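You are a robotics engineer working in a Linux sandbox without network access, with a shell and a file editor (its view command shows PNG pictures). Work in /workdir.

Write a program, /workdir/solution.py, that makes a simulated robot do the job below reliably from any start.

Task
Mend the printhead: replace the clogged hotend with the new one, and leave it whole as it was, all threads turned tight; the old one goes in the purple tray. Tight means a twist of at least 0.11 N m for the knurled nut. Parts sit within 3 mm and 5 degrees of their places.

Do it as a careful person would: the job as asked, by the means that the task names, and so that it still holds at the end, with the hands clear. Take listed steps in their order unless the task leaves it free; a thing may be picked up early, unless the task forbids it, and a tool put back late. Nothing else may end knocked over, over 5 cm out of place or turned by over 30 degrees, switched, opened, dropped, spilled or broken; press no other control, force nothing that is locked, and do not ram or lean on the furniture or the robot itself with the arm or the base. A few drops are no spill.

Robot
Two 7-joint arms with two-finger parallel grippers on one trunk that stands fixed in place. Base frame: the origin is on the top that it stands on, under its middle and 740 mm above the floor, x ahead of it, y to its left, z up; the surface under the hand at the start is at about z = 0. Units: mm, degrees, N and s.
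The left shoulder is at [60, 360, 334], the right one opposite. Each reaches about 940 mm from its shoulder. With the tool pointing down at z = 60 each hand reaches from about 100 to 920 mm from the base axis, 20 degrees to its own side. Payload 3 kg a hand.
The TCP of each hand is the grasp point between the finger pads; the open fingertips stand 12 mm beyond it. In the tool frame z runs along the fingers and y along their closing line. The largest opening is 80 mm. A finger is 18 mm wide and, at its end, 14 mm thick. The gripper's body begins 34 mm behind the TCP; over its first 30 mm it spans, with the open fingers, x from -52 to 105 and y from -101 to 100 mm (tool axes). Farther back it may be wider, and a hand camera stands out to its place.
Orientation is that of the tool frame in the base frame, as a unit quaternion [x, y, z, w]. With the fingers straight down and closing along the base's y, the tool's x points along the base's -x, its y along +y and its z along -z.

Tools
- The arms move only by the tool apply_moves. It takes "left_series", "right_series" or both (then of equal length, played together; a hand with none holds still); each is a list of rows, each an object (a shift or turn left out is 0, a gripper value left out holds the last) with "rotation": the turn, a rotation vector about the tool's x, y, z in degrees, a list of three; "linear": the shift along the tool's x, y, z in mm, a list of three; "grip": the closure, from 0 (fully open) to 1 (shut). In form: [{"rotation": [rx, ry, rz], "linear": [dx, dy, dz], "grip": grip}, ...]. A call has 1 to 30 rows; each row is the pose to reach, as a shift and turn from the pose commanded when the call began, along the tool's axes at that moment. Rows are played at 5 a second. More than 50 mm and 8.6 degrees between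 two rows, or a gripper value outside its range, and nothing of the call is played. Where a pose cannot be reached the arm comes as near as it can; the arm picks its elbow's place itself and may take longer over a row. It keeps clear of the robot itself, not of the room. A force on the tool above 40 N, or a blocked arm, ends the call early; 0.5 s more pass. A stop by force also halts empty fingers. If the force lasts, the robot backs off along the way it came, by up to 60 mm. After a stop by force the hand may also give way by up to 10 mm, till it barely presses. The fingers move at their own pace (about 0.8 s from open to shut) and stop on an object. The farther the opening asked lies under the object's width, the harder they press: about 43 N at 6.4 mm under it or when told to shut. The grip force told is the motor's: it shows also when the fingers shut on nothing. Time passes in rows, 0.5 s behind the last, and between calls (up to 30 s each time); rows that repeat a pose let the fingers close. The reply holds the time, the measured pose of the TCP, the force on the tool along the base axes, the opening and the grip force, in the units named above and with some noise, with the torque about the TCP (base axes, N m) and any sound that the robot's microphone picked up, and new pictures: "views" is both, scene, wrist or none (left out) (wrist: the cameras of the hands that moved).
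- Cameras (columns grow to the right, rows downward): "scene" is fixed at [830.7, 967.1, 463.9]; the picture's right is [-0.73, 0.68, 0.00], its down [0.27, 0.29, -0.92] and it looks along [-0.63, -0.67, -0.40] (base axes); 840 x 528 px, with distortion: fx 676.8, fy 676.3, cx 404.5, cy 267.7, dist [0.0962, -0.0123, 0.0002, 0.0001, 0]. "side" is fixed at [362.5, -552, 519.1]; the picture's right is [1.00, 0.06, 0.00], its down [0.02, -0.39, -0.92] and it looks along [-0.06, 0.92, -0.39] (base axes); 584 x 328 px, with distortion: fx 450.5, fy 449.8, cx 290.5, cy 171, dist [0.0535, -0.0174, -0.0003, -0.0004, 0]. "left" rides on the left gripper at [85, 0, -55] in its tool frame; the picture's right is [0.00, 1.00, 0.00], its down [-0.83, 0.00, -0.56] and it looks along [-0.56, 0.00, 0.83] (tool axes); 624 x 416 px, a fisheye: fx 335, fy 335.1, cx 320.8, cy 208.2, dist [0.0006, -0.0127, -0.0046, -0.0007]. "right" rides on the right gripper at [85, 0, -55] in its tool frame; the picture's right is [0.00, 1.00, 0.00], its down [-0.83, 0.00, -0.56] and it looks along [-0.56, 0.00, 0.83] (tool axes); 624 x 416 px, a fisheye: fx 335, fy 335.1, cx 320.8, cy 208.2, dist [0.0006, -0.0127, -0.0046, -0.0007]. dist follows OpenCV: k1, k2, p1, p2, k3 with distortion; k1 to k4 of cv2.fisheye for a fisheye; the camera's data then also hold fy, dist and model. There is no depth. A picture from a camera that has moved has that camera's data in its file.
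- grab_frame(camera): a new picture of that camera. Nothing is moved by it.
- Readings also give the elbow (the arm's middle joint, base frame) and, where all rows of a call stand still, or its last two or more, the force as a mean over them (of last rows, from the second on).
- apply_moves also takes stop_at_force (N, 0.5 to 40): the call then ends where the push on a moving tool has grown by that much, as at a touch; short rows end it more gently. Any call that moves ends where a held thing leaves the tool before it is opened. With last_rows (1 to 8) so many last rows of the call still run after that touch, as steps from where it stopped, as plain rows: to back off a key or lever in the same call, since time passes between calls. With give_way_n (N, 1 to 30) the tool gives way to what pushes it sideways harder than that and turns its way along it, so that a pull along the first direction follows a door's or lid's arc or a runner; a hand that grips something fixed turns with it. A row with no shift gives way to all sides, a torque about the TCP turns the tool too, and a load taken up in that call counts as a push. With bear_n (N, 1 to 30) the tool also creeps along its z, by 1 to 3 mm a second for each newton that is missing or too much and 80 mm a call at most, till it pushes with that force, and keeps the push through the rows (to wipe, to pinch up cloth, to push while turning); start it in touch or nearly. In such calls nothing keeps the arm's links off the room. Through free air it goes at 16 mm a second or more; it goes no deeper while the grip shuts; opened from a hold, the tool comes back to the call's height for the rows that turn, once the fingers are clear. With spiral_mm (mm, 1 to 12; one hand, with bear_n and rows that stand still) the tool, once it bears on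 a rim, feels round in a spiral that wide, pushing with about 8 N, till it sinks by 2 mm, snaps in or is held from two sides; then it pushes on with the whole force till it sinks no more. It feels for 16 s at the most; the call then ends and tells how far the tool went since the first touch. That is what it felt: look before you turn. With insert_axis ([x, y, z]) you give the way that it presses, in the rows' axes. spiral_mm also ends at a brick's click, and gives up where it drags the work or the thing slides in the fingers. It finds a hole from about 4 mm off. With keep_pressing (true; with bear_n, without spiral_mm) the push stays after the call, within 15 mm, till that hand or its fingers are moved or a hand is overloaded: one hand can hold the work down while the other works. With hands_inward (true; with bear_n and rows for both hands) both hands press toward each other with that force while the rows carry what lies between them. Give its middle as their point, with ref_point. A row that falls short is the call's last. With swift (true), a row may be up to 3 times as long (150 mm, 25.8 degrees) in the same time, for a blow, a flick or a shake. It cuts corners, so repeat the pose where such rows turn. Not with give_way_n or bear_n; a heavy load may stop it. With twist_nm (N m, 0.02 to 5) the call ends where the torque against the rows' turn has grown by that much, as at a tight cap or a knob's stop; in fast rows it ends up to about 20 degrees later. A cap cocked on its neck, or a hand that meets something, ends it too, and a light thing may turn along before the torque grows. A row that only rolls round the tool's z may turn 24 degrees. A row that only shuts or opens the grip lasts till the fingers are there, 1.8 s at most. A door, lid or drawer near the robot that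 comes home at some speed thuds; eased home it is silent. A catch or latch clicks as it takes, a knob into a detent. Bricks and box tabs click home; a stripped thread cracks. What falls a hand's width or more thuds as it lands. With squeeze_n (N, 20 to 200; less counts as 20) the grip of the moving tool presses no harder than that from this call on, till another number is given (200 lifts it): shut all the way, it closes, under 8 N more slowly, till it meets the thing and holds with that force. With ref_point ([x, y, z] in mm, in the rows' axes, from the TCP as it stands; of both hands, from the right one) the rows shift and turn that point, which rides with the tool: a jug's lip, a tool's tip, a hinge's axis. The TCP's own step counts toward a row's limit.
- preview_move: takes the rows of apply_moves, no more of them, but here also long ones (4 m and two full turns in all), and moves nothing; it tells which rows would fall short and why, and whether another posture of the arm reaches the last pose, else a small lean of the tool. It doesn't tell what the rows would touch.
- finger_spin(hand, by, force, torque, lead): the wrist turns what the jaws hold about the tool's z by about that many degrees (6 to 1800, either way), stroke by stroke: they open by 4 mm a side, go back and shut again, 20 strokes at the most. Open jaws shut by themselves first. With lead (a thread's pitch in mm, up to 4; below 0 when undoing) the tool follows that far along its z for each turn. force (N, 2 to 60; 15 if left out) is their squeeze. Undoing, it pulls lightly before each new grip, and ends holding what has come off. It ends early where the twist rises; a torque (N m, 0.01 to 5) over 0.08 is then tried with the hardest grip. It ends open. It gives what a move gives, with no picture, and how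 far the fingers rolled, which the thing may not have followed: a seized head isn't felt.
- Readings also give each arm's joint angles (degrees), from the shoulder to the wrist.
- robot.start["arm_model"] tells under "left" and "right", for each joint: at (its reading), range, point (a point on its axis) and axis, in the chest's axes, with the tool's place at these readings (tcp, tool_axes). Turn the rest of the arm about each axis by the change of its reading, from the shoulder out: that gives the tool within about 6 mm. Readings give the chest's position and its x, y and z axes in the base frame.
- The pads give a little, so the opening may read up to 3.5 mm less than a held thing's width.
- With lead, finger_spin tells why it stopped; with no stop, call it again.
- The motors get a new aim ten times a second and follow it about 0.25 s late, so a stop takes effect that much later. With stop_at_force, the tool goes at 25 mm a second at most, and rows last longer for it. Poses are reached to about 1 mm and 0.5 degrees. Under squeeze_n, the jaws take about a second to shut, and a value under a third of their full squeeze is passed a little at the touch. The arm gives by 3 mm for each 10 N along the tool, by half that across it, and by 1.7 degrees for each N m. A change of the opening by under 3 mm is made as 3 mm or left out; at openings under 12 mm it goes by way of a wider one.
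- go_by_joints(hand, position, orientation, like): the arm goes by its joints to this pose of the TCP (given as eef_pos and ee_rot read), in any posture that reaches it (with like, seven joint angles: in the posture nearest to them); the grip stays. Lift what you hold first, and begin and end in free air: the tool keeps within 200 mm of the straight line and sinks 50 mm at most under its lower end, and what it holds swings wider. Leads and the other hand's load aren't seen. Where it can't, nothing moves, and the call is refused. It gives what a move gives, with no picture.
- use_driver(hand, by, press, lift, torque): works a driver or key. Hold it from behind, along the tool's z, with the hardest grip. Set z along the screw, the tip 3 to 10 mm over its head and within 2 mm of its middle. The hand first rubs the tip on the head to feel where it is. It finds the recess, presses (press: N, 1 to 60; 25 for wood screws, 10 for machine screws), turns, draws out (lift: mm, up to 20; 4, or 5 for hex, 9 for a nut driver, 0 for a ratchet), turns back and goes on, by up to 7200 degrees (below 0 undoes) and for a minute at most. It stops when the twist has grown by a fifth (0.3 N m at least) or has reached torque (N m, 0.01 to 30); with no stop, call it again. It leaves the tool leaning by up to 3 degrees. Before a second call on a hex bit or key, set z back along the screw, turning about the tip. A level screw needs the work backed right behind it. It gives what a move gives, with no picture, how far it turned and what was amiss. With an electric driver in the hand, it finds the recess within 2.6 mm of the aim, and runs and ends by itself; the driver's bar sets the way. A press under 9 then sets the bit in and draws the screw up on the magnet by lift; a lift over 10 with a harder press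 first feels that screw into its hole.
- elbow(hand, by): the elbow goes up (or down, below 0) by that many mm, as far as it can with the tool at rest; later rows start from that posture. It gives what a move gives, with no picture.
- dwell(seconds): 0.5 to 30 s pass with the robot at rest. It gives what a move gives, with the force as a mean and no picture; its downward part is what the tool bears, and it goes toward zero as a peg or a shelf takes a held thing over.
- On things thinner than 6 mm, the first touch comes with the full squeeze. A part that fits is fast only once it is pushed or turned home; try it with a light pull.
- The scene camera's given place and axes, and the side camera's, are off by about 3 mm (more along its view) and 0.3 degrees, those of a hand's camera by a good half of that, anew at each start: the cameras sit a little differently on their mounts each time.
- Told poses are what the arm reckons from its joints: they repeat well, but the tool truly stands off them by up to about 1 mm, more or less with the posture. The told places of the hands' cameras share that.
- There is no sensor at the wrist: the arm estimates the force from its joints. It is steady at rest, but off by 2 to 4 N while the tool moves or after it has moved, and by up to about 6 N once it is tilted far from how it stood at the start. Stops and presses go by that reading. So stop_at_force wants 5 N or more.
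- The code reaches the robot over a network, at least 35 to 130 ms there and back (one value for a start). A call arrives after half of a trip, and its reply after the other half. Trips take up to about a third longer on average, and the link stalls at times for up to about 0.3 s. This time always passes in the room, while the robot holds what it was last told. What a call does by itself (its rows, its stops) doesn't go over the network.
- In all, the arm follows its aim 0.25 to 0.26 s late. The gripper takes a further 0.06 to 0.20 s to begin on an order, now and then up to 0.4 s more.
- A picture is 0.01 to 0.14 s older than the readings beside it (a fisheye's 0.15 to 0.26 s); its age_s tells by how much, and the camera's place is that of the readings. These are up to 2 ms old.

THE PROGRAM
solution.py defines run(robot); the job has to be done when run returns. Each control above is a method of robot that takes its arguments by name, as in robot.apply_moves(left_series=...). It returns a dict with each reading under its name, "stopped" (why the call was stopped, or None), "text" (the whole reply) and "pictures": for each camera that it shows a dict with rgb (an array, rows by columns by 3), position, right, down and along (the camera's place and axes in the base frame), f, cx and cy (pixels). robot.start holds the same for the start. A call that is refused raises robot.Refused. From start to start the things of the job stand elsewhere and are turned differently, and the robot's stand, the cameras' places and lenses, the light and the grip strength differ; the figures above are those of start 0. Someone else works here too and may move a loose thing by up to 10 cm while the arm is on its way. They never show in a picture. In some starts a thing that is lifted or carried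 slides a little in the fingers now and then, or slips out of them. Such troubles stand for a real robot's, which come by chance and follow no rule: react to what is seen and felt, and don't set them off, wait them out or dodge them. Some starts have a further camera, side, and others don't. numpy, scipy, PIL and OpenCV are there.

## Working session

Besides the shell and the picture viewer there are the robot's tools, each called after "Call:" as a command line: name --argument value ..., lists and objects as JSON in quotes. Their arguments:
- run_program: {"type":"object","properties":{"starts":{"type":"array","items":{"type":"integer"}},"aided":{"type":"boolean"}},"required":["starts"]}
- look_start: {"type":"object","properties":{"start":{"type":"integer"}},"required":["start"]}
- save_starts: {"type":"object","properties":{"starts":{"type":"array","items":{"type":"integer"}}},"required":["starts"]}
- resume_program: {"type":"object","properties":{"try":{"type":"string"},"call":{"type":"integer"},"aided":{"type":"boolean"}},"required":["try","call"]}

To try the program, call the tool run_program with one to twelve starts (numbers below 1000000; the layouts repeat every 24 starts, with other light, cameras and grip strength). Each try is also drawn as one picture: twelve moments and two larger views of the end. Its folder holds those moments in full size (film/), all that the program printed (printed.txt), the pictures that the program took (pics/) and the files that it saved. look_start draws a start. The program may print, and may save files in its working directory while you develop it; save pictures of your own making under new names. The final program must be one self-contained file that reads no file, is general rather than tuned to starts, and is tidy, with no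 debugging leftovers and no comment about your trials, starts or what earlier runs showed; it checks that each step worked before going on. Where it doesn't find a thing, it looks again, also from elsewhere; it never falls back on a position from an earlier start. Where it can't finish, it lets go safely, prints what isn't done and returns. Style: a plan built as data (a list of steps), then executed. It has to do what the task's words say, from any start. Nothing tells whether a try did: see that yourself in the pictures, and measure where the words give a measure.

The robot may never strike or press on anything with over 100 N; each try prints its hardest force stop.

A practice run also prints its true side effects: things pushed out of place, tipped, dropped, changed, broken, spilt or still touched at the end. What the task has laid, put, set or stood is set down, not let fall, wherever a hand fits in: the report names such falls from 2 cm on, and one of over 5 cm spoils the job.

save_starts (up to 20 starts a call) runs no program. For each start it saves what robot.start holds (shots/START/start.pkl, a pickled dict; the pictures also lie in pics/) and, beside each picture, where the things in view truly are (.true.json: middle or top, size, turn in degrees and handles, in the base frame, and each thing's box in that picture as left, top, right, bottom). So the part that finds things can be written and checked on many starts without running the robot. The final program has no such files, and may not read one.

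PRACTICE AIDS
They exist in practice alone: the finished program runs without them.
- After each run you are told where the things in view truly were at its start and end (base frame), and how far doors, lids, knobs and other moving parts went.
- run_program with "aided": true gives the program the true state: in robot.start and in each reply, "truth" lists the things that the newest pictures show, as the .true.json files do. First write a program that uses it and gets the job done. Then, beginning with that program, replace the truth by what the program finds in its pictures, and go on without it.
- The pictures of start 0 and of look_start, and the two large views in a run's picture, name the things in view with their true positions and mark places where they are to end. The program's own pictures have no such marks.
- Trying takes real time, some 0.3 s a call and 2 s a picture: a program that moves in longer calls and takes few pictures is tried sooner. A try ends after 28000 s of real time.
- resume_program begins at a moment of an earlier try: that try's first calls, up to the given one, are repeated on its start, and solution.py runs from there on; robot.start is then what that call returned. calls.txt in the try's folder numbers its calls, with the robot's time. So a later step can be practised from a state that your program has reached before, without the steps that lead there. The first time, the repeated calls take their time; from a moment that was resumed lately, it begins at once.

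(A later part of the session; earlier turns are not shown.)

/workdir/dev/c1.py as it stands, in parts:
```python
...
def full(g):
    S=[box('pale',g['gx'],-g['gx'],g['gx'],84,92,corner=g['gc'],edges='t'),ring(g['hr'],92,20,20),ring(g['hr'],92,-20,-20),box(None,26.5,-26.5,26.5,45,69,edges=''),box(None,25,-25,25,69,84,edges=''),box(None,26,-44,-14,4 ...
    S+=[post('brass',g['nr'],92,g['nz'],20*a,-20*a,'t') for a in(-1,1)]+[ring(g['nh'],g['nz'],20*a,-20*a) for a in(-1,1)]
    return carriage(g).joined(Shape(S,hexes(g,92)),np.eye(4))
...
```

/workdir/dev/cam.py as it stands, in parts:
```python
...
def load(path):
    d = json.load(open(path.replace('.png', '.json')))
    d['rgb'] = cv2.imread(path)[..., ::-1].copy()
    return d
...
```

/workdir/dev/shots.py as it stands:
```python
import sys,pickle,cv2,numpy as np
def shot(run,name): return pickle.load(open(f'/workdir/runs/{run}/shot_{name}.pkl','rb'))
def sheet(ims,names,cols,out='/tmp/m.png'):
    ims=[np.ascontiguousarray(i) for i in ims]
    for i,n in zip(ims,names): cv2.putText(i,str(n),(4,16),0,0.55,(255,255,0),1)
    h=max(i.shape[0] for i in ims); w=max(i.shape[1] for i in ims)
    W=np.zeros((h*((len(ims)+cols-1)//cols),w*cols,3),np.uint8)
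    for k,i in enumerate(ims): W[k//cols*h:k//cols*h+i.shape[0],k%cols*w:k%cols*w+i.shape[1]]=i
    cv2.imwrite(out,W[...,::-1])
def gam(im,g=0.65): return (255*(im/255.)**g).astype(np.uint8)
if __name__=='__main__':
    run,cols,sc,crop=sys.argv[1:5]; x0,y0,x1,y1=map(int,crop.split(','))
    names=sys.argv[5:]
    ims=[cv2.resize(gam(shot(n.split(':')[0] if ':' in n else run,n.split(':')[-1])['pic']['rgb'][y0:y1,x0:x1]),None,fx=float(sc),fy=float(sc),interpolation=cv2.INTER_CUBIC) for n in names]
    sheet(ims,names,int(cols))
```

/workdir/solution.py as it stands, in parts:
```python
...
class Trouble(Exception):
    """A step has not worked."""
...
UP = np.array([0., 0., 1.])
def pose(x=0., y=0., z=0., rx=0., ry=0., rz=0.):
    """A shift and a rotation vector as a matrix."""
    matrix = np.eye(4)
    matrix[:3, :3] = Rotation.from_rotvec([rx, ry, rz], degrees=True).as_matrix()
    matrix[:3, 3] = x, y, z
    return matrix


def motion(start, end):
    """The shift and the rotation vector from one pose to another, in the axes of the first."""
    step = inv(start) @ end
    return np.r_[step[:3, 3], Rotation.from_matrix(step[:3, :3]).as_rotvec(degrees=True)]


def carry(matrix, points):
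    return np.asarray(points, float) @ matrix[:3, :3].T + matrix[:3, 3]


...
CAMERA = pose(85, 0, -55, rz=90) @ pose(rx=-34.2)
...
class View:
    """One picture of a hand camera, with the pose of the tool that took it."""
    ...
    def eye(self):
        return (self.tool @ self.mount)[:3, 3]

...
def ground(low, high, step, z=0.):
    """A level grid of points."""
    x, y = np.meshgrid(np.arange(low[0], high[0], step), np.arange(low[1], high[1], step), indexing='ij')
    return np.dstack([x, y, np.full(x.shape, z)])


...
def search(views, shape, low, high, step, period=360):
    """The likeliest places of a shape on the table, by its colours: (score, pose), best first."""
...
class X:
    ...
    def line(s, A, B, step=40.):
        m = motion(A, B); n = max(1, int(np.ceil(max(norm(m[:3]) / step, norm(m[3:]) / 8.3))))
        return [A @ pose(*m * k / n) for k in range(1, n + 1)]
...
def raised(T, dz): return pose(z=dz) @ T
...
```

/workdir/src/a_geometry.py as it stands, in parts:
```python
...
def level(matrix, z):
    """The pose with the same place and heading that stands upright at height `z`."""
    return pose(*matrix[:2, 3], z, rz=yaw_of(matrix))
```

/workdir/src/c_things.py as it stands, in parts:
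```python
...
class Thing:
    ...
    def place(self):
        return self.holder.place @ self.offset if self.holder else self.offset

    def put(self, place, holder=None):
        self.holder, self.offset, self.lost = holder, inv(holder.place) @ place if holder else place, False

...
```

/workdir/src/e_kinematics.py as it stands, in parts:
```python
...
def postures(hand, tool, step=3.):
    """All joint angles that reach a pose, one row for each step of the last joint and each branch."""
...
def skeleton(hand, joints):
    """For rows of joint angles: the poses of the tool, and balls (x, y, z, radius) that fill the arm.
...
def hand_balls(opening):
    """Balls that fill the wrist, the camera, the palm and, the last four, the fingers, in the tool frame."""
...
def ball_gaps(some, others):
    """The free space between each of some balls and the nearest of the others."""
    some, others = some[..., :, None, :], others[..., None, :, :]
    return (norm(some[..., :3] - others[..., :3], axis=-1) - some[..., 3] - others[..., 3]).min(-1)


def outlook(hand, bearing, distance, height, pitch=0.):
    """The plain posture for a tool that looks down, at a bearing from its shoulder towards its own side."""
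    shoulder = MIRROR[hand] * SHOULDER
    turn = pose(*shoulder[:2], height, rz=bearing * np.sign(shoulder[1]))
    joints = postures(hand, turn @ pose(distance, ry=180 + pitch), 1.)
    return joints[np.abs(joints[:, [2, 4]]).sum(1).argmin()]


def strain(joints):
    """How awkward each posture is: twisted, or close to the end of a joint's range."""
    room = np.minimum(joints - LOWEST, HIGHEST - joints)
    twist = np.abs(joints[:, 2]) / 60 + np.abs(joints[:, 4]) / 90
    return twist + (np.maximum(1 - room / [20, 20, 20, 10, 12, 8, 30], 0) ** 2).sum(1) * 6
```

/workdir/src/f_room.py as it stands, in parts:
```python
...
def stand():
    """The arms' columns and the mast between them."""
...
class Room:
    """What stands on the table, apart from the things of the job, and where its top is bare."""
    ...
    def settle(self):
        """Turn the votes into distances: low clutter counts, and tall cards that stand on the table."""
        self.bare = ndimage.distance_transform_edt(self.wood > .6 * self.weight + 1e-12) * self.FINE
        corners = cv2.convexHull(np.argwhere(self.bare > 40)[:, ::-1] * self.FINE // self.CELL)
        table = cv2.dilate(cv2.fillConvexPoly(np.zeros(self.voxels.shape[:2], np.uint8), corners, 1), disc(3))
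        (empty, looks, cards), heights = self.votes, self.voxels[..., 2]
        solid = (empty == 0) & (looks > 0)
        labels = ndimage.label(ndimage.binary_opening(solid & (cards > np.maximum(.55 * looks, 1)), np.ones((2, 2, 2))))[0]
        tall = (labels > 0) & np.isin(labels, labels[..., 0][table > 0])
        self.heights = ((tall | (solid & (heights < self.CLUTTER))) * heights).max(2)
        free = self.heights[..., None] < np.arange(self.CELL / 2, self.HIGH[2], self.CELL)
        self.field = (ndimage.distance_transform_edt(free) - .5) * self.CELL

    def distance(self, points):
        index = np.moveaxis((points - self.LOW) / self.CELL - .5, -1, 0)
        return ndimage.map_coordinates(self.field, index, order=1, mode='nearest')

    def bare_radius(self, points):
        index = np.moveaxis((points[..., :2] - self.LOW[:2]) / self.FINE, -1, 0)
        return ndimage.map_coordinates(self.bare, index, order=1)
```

View /tmp/m.png

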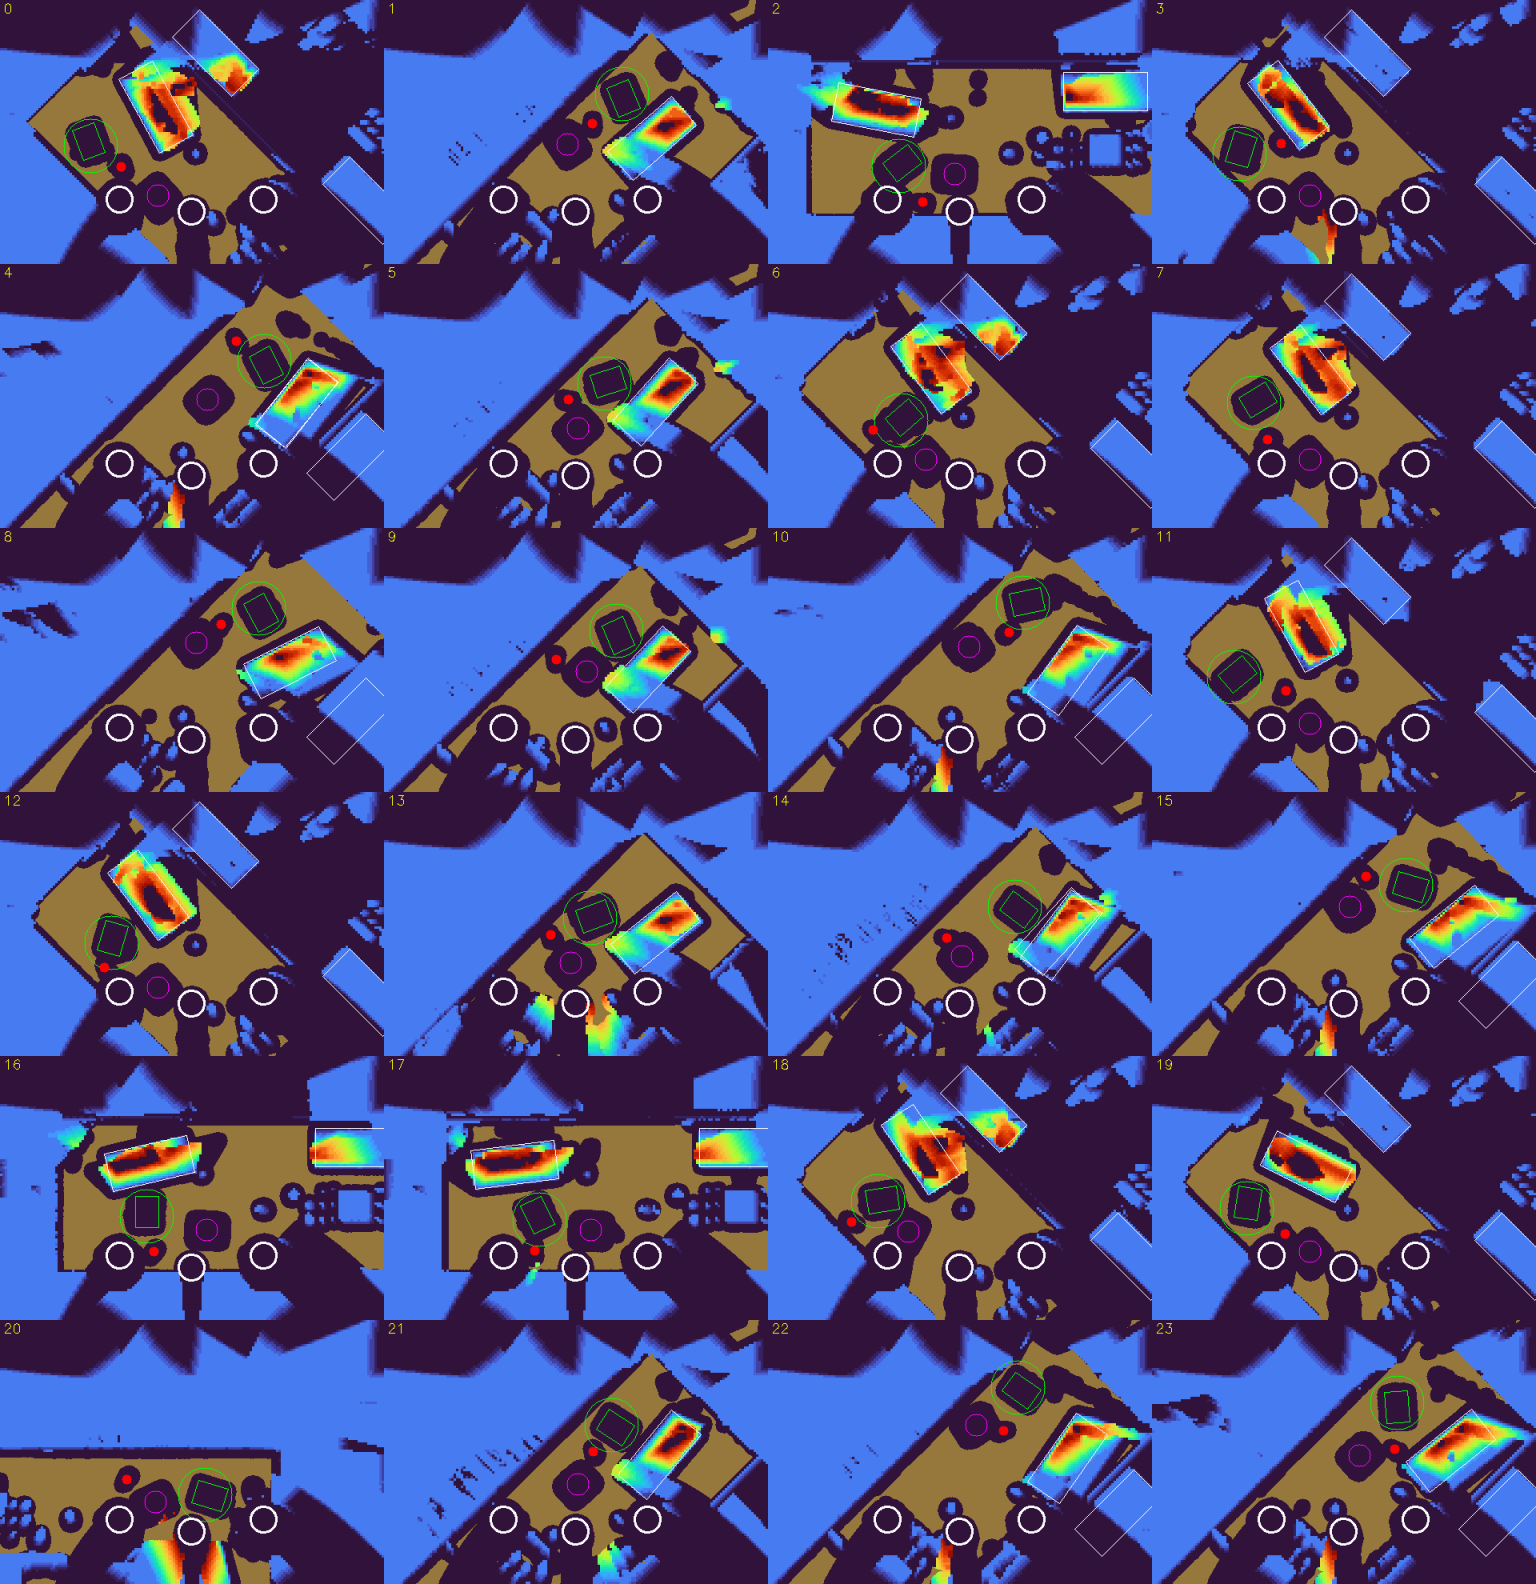

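```bash
cd /workdir && python3 - <<'E'
s=open('src/f_room.py').read()
s=s.replace("""        labels = ndimage.label(ndimage.binary_opening(solid & (cards > np.maximum(.55 * looks, 1)), np.ones((2, 2, 2))))[0]
""","""        by_the_mast = (self.voxels[..., 0] < 110) & (np.abs(self.voxels[..., 1]) < 300)
        card = ndimage.binary_opening(solid & (cards > .55 * looks) & ~by_the_mast, np.ones((2, 2, 2)))
        labels = ndimage.label(card)[0]
""")
s+="\n\n"
open('src/f_room.py','w').write(s)
E
cat > src/g_arm.py <<'E'
# ----------------------------------------------------------------------------------------- arm

class Arm:
    """One arm: where its tool is (`place`), where it was last told to be (`aim`) and what it holds."""

    def __init__(self, robot, hand):
        self.robot, self.hand = robot, hand
        self.mount, self.doubt = CAMERA, 3.
        self.rest = outlook(hand, 110, 380, 480)
        self.load, self.out_of_reach = None, []
        self.read(robot.start)
        self.aim, self.hover = self.place, self.place[2, 3]

    def read(self, reply):
        self.place = pose(*reply[f'{self.hand}_eef_pos'])
        self.place[:3, :3] = Rotation.from_quat(reply[f'{self.hand}_ee_rot']).as_matrix()
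        self.joints = np.array(reply[f'{self.hand}_joint angles'], float)
        self.opening, self.squeeze = reply[f'{self.hand}_grip_width'], reply[f'{self.hand}_grip_force']
        if self.load and self.squeeze < 4:
            thing, self.load, self.aim = self.load, None, self.place
            thing.put(level(thing.place, 0))
            thing.lost = True
            raise Trouble(f'the {thing.name} slipped out of the fingers')

    def rows(self, way):
        """The rows for a list of (pose, opening or None)."""
        steps = [motion(self.aim, tool).tolist() for tool, _ in way]
        return [{'linear': step[:3], 'rotation': step[3:], **({} if opening is None else {'grip': 1 - opening / 80})}
                for step, (_, opening) in zip(steps, way)]

    def reachable(self, tools):
        """How many of these poses, one after the other, are in reach."""
        rows = self.rows([(tool, None) for tool in tools])
        text = self.robot.preview_move(**{f'{self.hand}_series': rows})['text']
        short = re.search(r'fall short\D*(\d+)', text)
        return int(short[1]) - 1 if short else len(tools)

    def play(self, way, force=None):
        """Go through a list of (pose, opening or None); with `force`, tells whether a touch ended it."""
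        options = {'stop_at_force': force} if force else {}
        for first in range(0, len(way), 30):
            part = way[first:first + 30]
            reply = self.robot.apply_moves(**{f'{self.hand}_series': self.rows(part)}, **options)
            tools, self.aim = [self.aim] + [tool for tool, _ in part], part[-1][0]
            self.read(reply)
            if reply['stopped'] and force and "row's line" in reply['text']:
                passed = [tool for start, end in zip(tools, tools[1:]) for tool in line(start, end, .2)]
                self.aim = min(passed, key=lambda tool: norm(tool[:3, 3] - self.place[:3, 3]))
                return True
            self.check_arrival(reply)
        return False

    def check_arrival(self, reply):
        goal, miss = self.aim, motion(self.aim, self.place)
        if reply['stopped'] or norm(miss[:3]) > 6 or norm(miss[3:]) > 4:
            self.aim = self.place
            self.out_of_reach.append(goal)
            raise Trouble(reply['stopped'] or f'the {self.hand} arm fell short')

    def move(self, goal, step=40., opening=None):
        self.play([(tool, opening) for tool in line(self.aim, goal, step)])

    def feel(self, goal, force, slowly=14.):
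        """Go straight to a pose, the last stretch slowly; tells whether something was touched."""
        way = motion(self.aim, goal)
        share = 1 - slowly / (norm(way[:3]) + 1e-6)
        near = self.aim @ pose(*way * max(share, 0))
        tools = (line(self.aim, near, 5) if share > 0 else []) + line(near, goal, 2)
        return self.play([(tool, None) for tool in tools], force)

    def grip(self, opening):
        self.play([(self.aim, opening)])

    def rise(self):
        """Go straight up to the height that the tool came down from."""
        if self.hover > self.aim[2, 3] + 1:
            self.move(raised(self.aim, self.hover - self.aim[2, 3]))

    def swing(self, joints):
        tool = skeleton(self.hand, joints[None])[0][0]
        orientation = Rotation.from_matrix(tool[:3, :3]).as_quat().tolist()
        reply = self.robot.go_by_joints(hand=self.hand, position=tool[:3, 3].tolist(), orientation=orientation,
                                        like=joints.tolist())
        self.aim, self.hover = tool, tool[2, 3]
        self.read(reply)
        self.check_arrival(reply)

    def look(self, opening=None):
        """Come to rest, with the fingers at this opening, and take a picture."""
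        self.grip(opening)
        picture = self.robot.grab_frame(camera=self.hand)['pictures'][self.hand]
        return View(picture, self.place[:3, 3], self.opening, self.mount)


E
cat > src/h_planner.py <<'E'
# ------------------------------------------------------------------------------------- planner

Reach = namedtuple('Reach', 'cost joints', defaults=(np.inf, None))

MARGIN = 25  # the free space that is wanted round the arm
OVER_STUDS = 132  # the lowest TCP height at which a held part clears the head


def cheapest(options, price, patience=60):
    """The (cost, option) with the lowest cost; an option is a tuple that begins with a cost of its own."""
    best = np.inf, None
    for option in sorted(options, key=lambda option: option[0]):
        if option[0] >= best[0] or patience == 0:
            break
        cost = option[0] + price(*option[1:])
        patience -= bool(np.isfinite(cost))
        best = min(best, (cost, option), key=lambda pair: pair[0])
    return best


class Planner:
    """Chooses postures and ways that keep an arm off the room, the things and the robot itself."""

    def __init__(self, things, arms):
        self.things, self.room = things, Room()
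        self.idle = {arm.hand: skeleton(other.hand, other.rest[None])[1][0] for arm, other in zip(arms, arms[::-1])}

    def gaps(self, arm, balls, touching=(), grounded=0):
        """The least free space round sets of balls; the last `grounded` of each may touch the table."""
        points, radii = balls[..., :3], balls[..., 3]
        floor = np.minimum(points[..., 2], self.room.distance(points) + self.room.CELL)
        floor[..., floor.shape[-1] - grounded:] = np.inf
        distances = [floor, self.room.stand.distance(points) - 10]
        distances += [thing.distance(points) for thing in self.things
                      if not (thing.holder or thing.lost or thing in touching)]
        return np.minimum(np.min(distances, 0) - radii, ball_gaps(balls, self.idle[arm.hand])).min(-1)

    def arm_gaps(self, arm, joints, hand):
        """For rows of joint angles: the balls of the `hand`, and the free space round the rest of the arm."""
        tools, balls = skeleton(arm.hand, joints)
        hands = np.tile(hand, (len(joints), 1, 1))
        hands[..., :3] = hand[:, :3] @ tools[:, :3, :3].swapaxes(1, 2) + tools[:, None, :3, 3]
        own = ball_gaps(np.concatenate([hands, balls[:, -2:]], 1), balls[:, :3]).min(-1) - 10
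        return hands, np.minimum(own, self.gaps(arm, balls[:, 3:]))

    def priced(self, arm, tool, opening, touching=()):
        """The postures that reach a pose without touching anything, and how awkward each is."""
        hand = hand_balls(opening)
        gap = self.gaps(arm, np.c_[carry(tool, hand[:, :3]), hand[:, 3]], touching, 4)
        tried = any(np.abs(motion(tool, other)).max() < 8 for other in arm.out_of_reach)
        joints = postures(arm.hand, tool, 5.) if gap > 0 and not tried else np.zeros((0, 7))
        joints = joints[np.abs(joints[:, 2]) < 110]
        if not len(joints):
            return joints, np.zeros(0)
        gaps = np.minimum(self.arm_gaps(arm, joints, hand)[1], gap)
        return joints[gaps > 0], (strain(joints) + 4 * np.maximum(1 - gaps / MARGIN, 0) ** 2)[gaps > 0]

    def reach(self, arm, tool, opening, touching=(), lowest=70):
        """The best posture over a pose, at least `lowest` high, from which the tool can go straight down to it."""
        best = Reach()
        joints, costs = self.priced(arm, tool, opening, touching)
        for height, fine in ((45, 0), (75, 2), (105, 1.2), (OVER_STUDS, .6), (155, 0)):
            if len(joints) and height >= tool[2, 3] - 5:
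                above, prices = self.priced(arm, raised(tool, height - tool[2, 3]), opening, touching)
                jumps = np.abs(above[:, None] - joints).max(2)
                smooth = jumps.min(1) < 30
                joints, costs = above[smooth], np.maximum(prices, costs[jumps.argmin(1)])[smooth]
                totals = costs + fine + np.abs(joints - arm.joints).max(1, initial=0) / 400
                if height >= lowest and totals.min(initial=np.inf) < best.cost:
                    best = Reach(totals.min(), joints[totals.argmin()])
        return best

    def sweep(self, arm, joints, touching=()):
        """The free space round the whole arm and its load, for rows of joint angles."""
        hand = hand_balls(arm.opening)
        if arm.load:
            solid = arm.load.bulk.solids[0]
            rim = carry(solid.frame, np.c_[solid.rim[4::9], np.full(8, solid.bottom)])
            hand = np.r_[hand, np.c_[carry(arm.load.offset, rim), np.zeros(8)]]
        hands, gaps = self.arm_gaps(arm, joints, hand)
        return np.minimum(gaps, self.gaps(arm, hands, touching))

    def routes(self, arm, goal):
        """Lists of postures that lead to `goal`, the short and roomy ones first."""
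        start, lift = arm.joints, np.eye(7)[1]
        high = outlook(arm.hand, 0, 450, 450) * [0, 1, 1, 1, 1, 1, 0] + (start + goal) / 2 * [1, 0, 0, 0, 0, 0, 1]
        ways = [[start, start - first * lift, *middle, goal - last * lift, goal]
                for first in (0, 10, 22, 45) for last in (0, 10, 22, 45) for middle in ([], [high])]
        ways = [[b for a, b in zip([None] + way, way) if a is None or np.abs(a - b).max() > 0] for way in ways]
        ways.sort(key=lambda way: sum(np.abs(a - b).max() + 40 for a, b in zip(way, way[1:])))
        narrow = []
        for way in (way for way in ways if (np.array(way)[1:-1, 1] > LOWEST[1]).all()):
            joints = np.vstack([start] + [between(a, b) for a, b in zip(way, way[1:])])
            gaps = self.sweep(arm, joints)
            run = np.r_[0, np.cumsum(np.abs(np.diff(joints, axis=0)).max(1))]
            wanted = np.min([np.full(len(run), MARGIN), gaps[0] + run, gaps[-1] + run[::-1]], 0)
            if (wanted - gaps).max() < 3:
                yield legs(arm.hand, way)
            elif gaps.min() > min(8, gaps[0] - 2, gaps[-1] - 2):
                narrow.append(((wanted - gaps).max(), way))
        yield from (legs(arm.hand, way) for _, way in sorted(narrow, key=lambda pair: pair[0]))

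    def spots(self, thing, near):
        """Bare places on the table for a thing, as (cost, pose); those close to `near` cost least."""
        points = ground(near[:2] - 520, near[:2] + 520, 24).reshape(-1, 3)
        space = self.room.bare_radius(points)
        for other in self.things:
            if other is not thing and not other.holder:
                space = np.minimum(space, other.distance(points + 5 * UP) - 10)
        costs = norm(points - near * [1, 1, 0], axis=1) / 120 + np.maximum(thing.radius + 45 - space, 0) / 20
        return [(cost, pose(*point)) for cost, point, free in zip(costs, points, space) if free > thing.radius + 20]


def between(start, end):
    """Postures two degrees apart on the straight way, without the first."""
    return np.linspace(start, end, int(np.abs(end - start).max() / 2) + 2)[1:]


def legs(hand, way):
    """The postures to go to, with more of them where the tool would swing wide or sink."""
    if len(way) > 2:
        return legs(hand, way[:2]) + legs(hand, way[1:])
    path = skeleton(hand, np.linspace(way[0], way[-1], 15))[0][:, :3, 3]
    wide = norm(path - np.linspace(path[0], path[-1], 15), axis=1).max() > 120
    if wide or path[:, 2].min() < path[[0, -1], 2].min() - 30:
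        return legs(hand, [way[0], (way[0] + way[1]) / 2, way[1]])
    return way[-1:]


E
python3 -c "
import sys; sys.path.insert(0,'dev')
from lib import *"; grep -h -o "would fall short.\{0,200\}" runs/*/log.txt runs/*/printed.txt | head -3;  grep -h "preview" runs/005*/solution.py | head -2 | cut -c1-250
```

```text
would fall short: row 2 (row 2: the arm would meet the robot's body; short by 98.0 mm and 0.0 degrees; another posture of the arm reaches the last pose)", 'left hand would fall short': "row 2 (row 2: the arm would me
would fall short: row 2 (row 2: the arm would meet the robot's body; short by 166.0 mm and 0.0 degrees; no clear posture reaches the last pose from here)", 'left hand would fall short': "row 2 (row 2: the arm would m
would fall short: row 2 (row 2: joint 2, 4 at its end (1 is at the shoulder); short by 138.0 mm and 0.0 degrees; another posture of the arm reaches the last pose)', 'left hand would fall short': 'row 2 (row 2: joint 
    rep = robot.preview_move(left_series=[{'linear': [0, 0, 20]}, {'linear': [250, 0, 300]}]); lap('preview', rep); print({k: v for k, v in rep.items() if k != 'truth'})
    rep = robot.preview_move(left_series=[{'linear': [0, 0, 20]}, {'linear': [250, 0, 300]}]); lap('preview', rep); print({k: v for k, v in rep.items() if k != 'truth'})
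```

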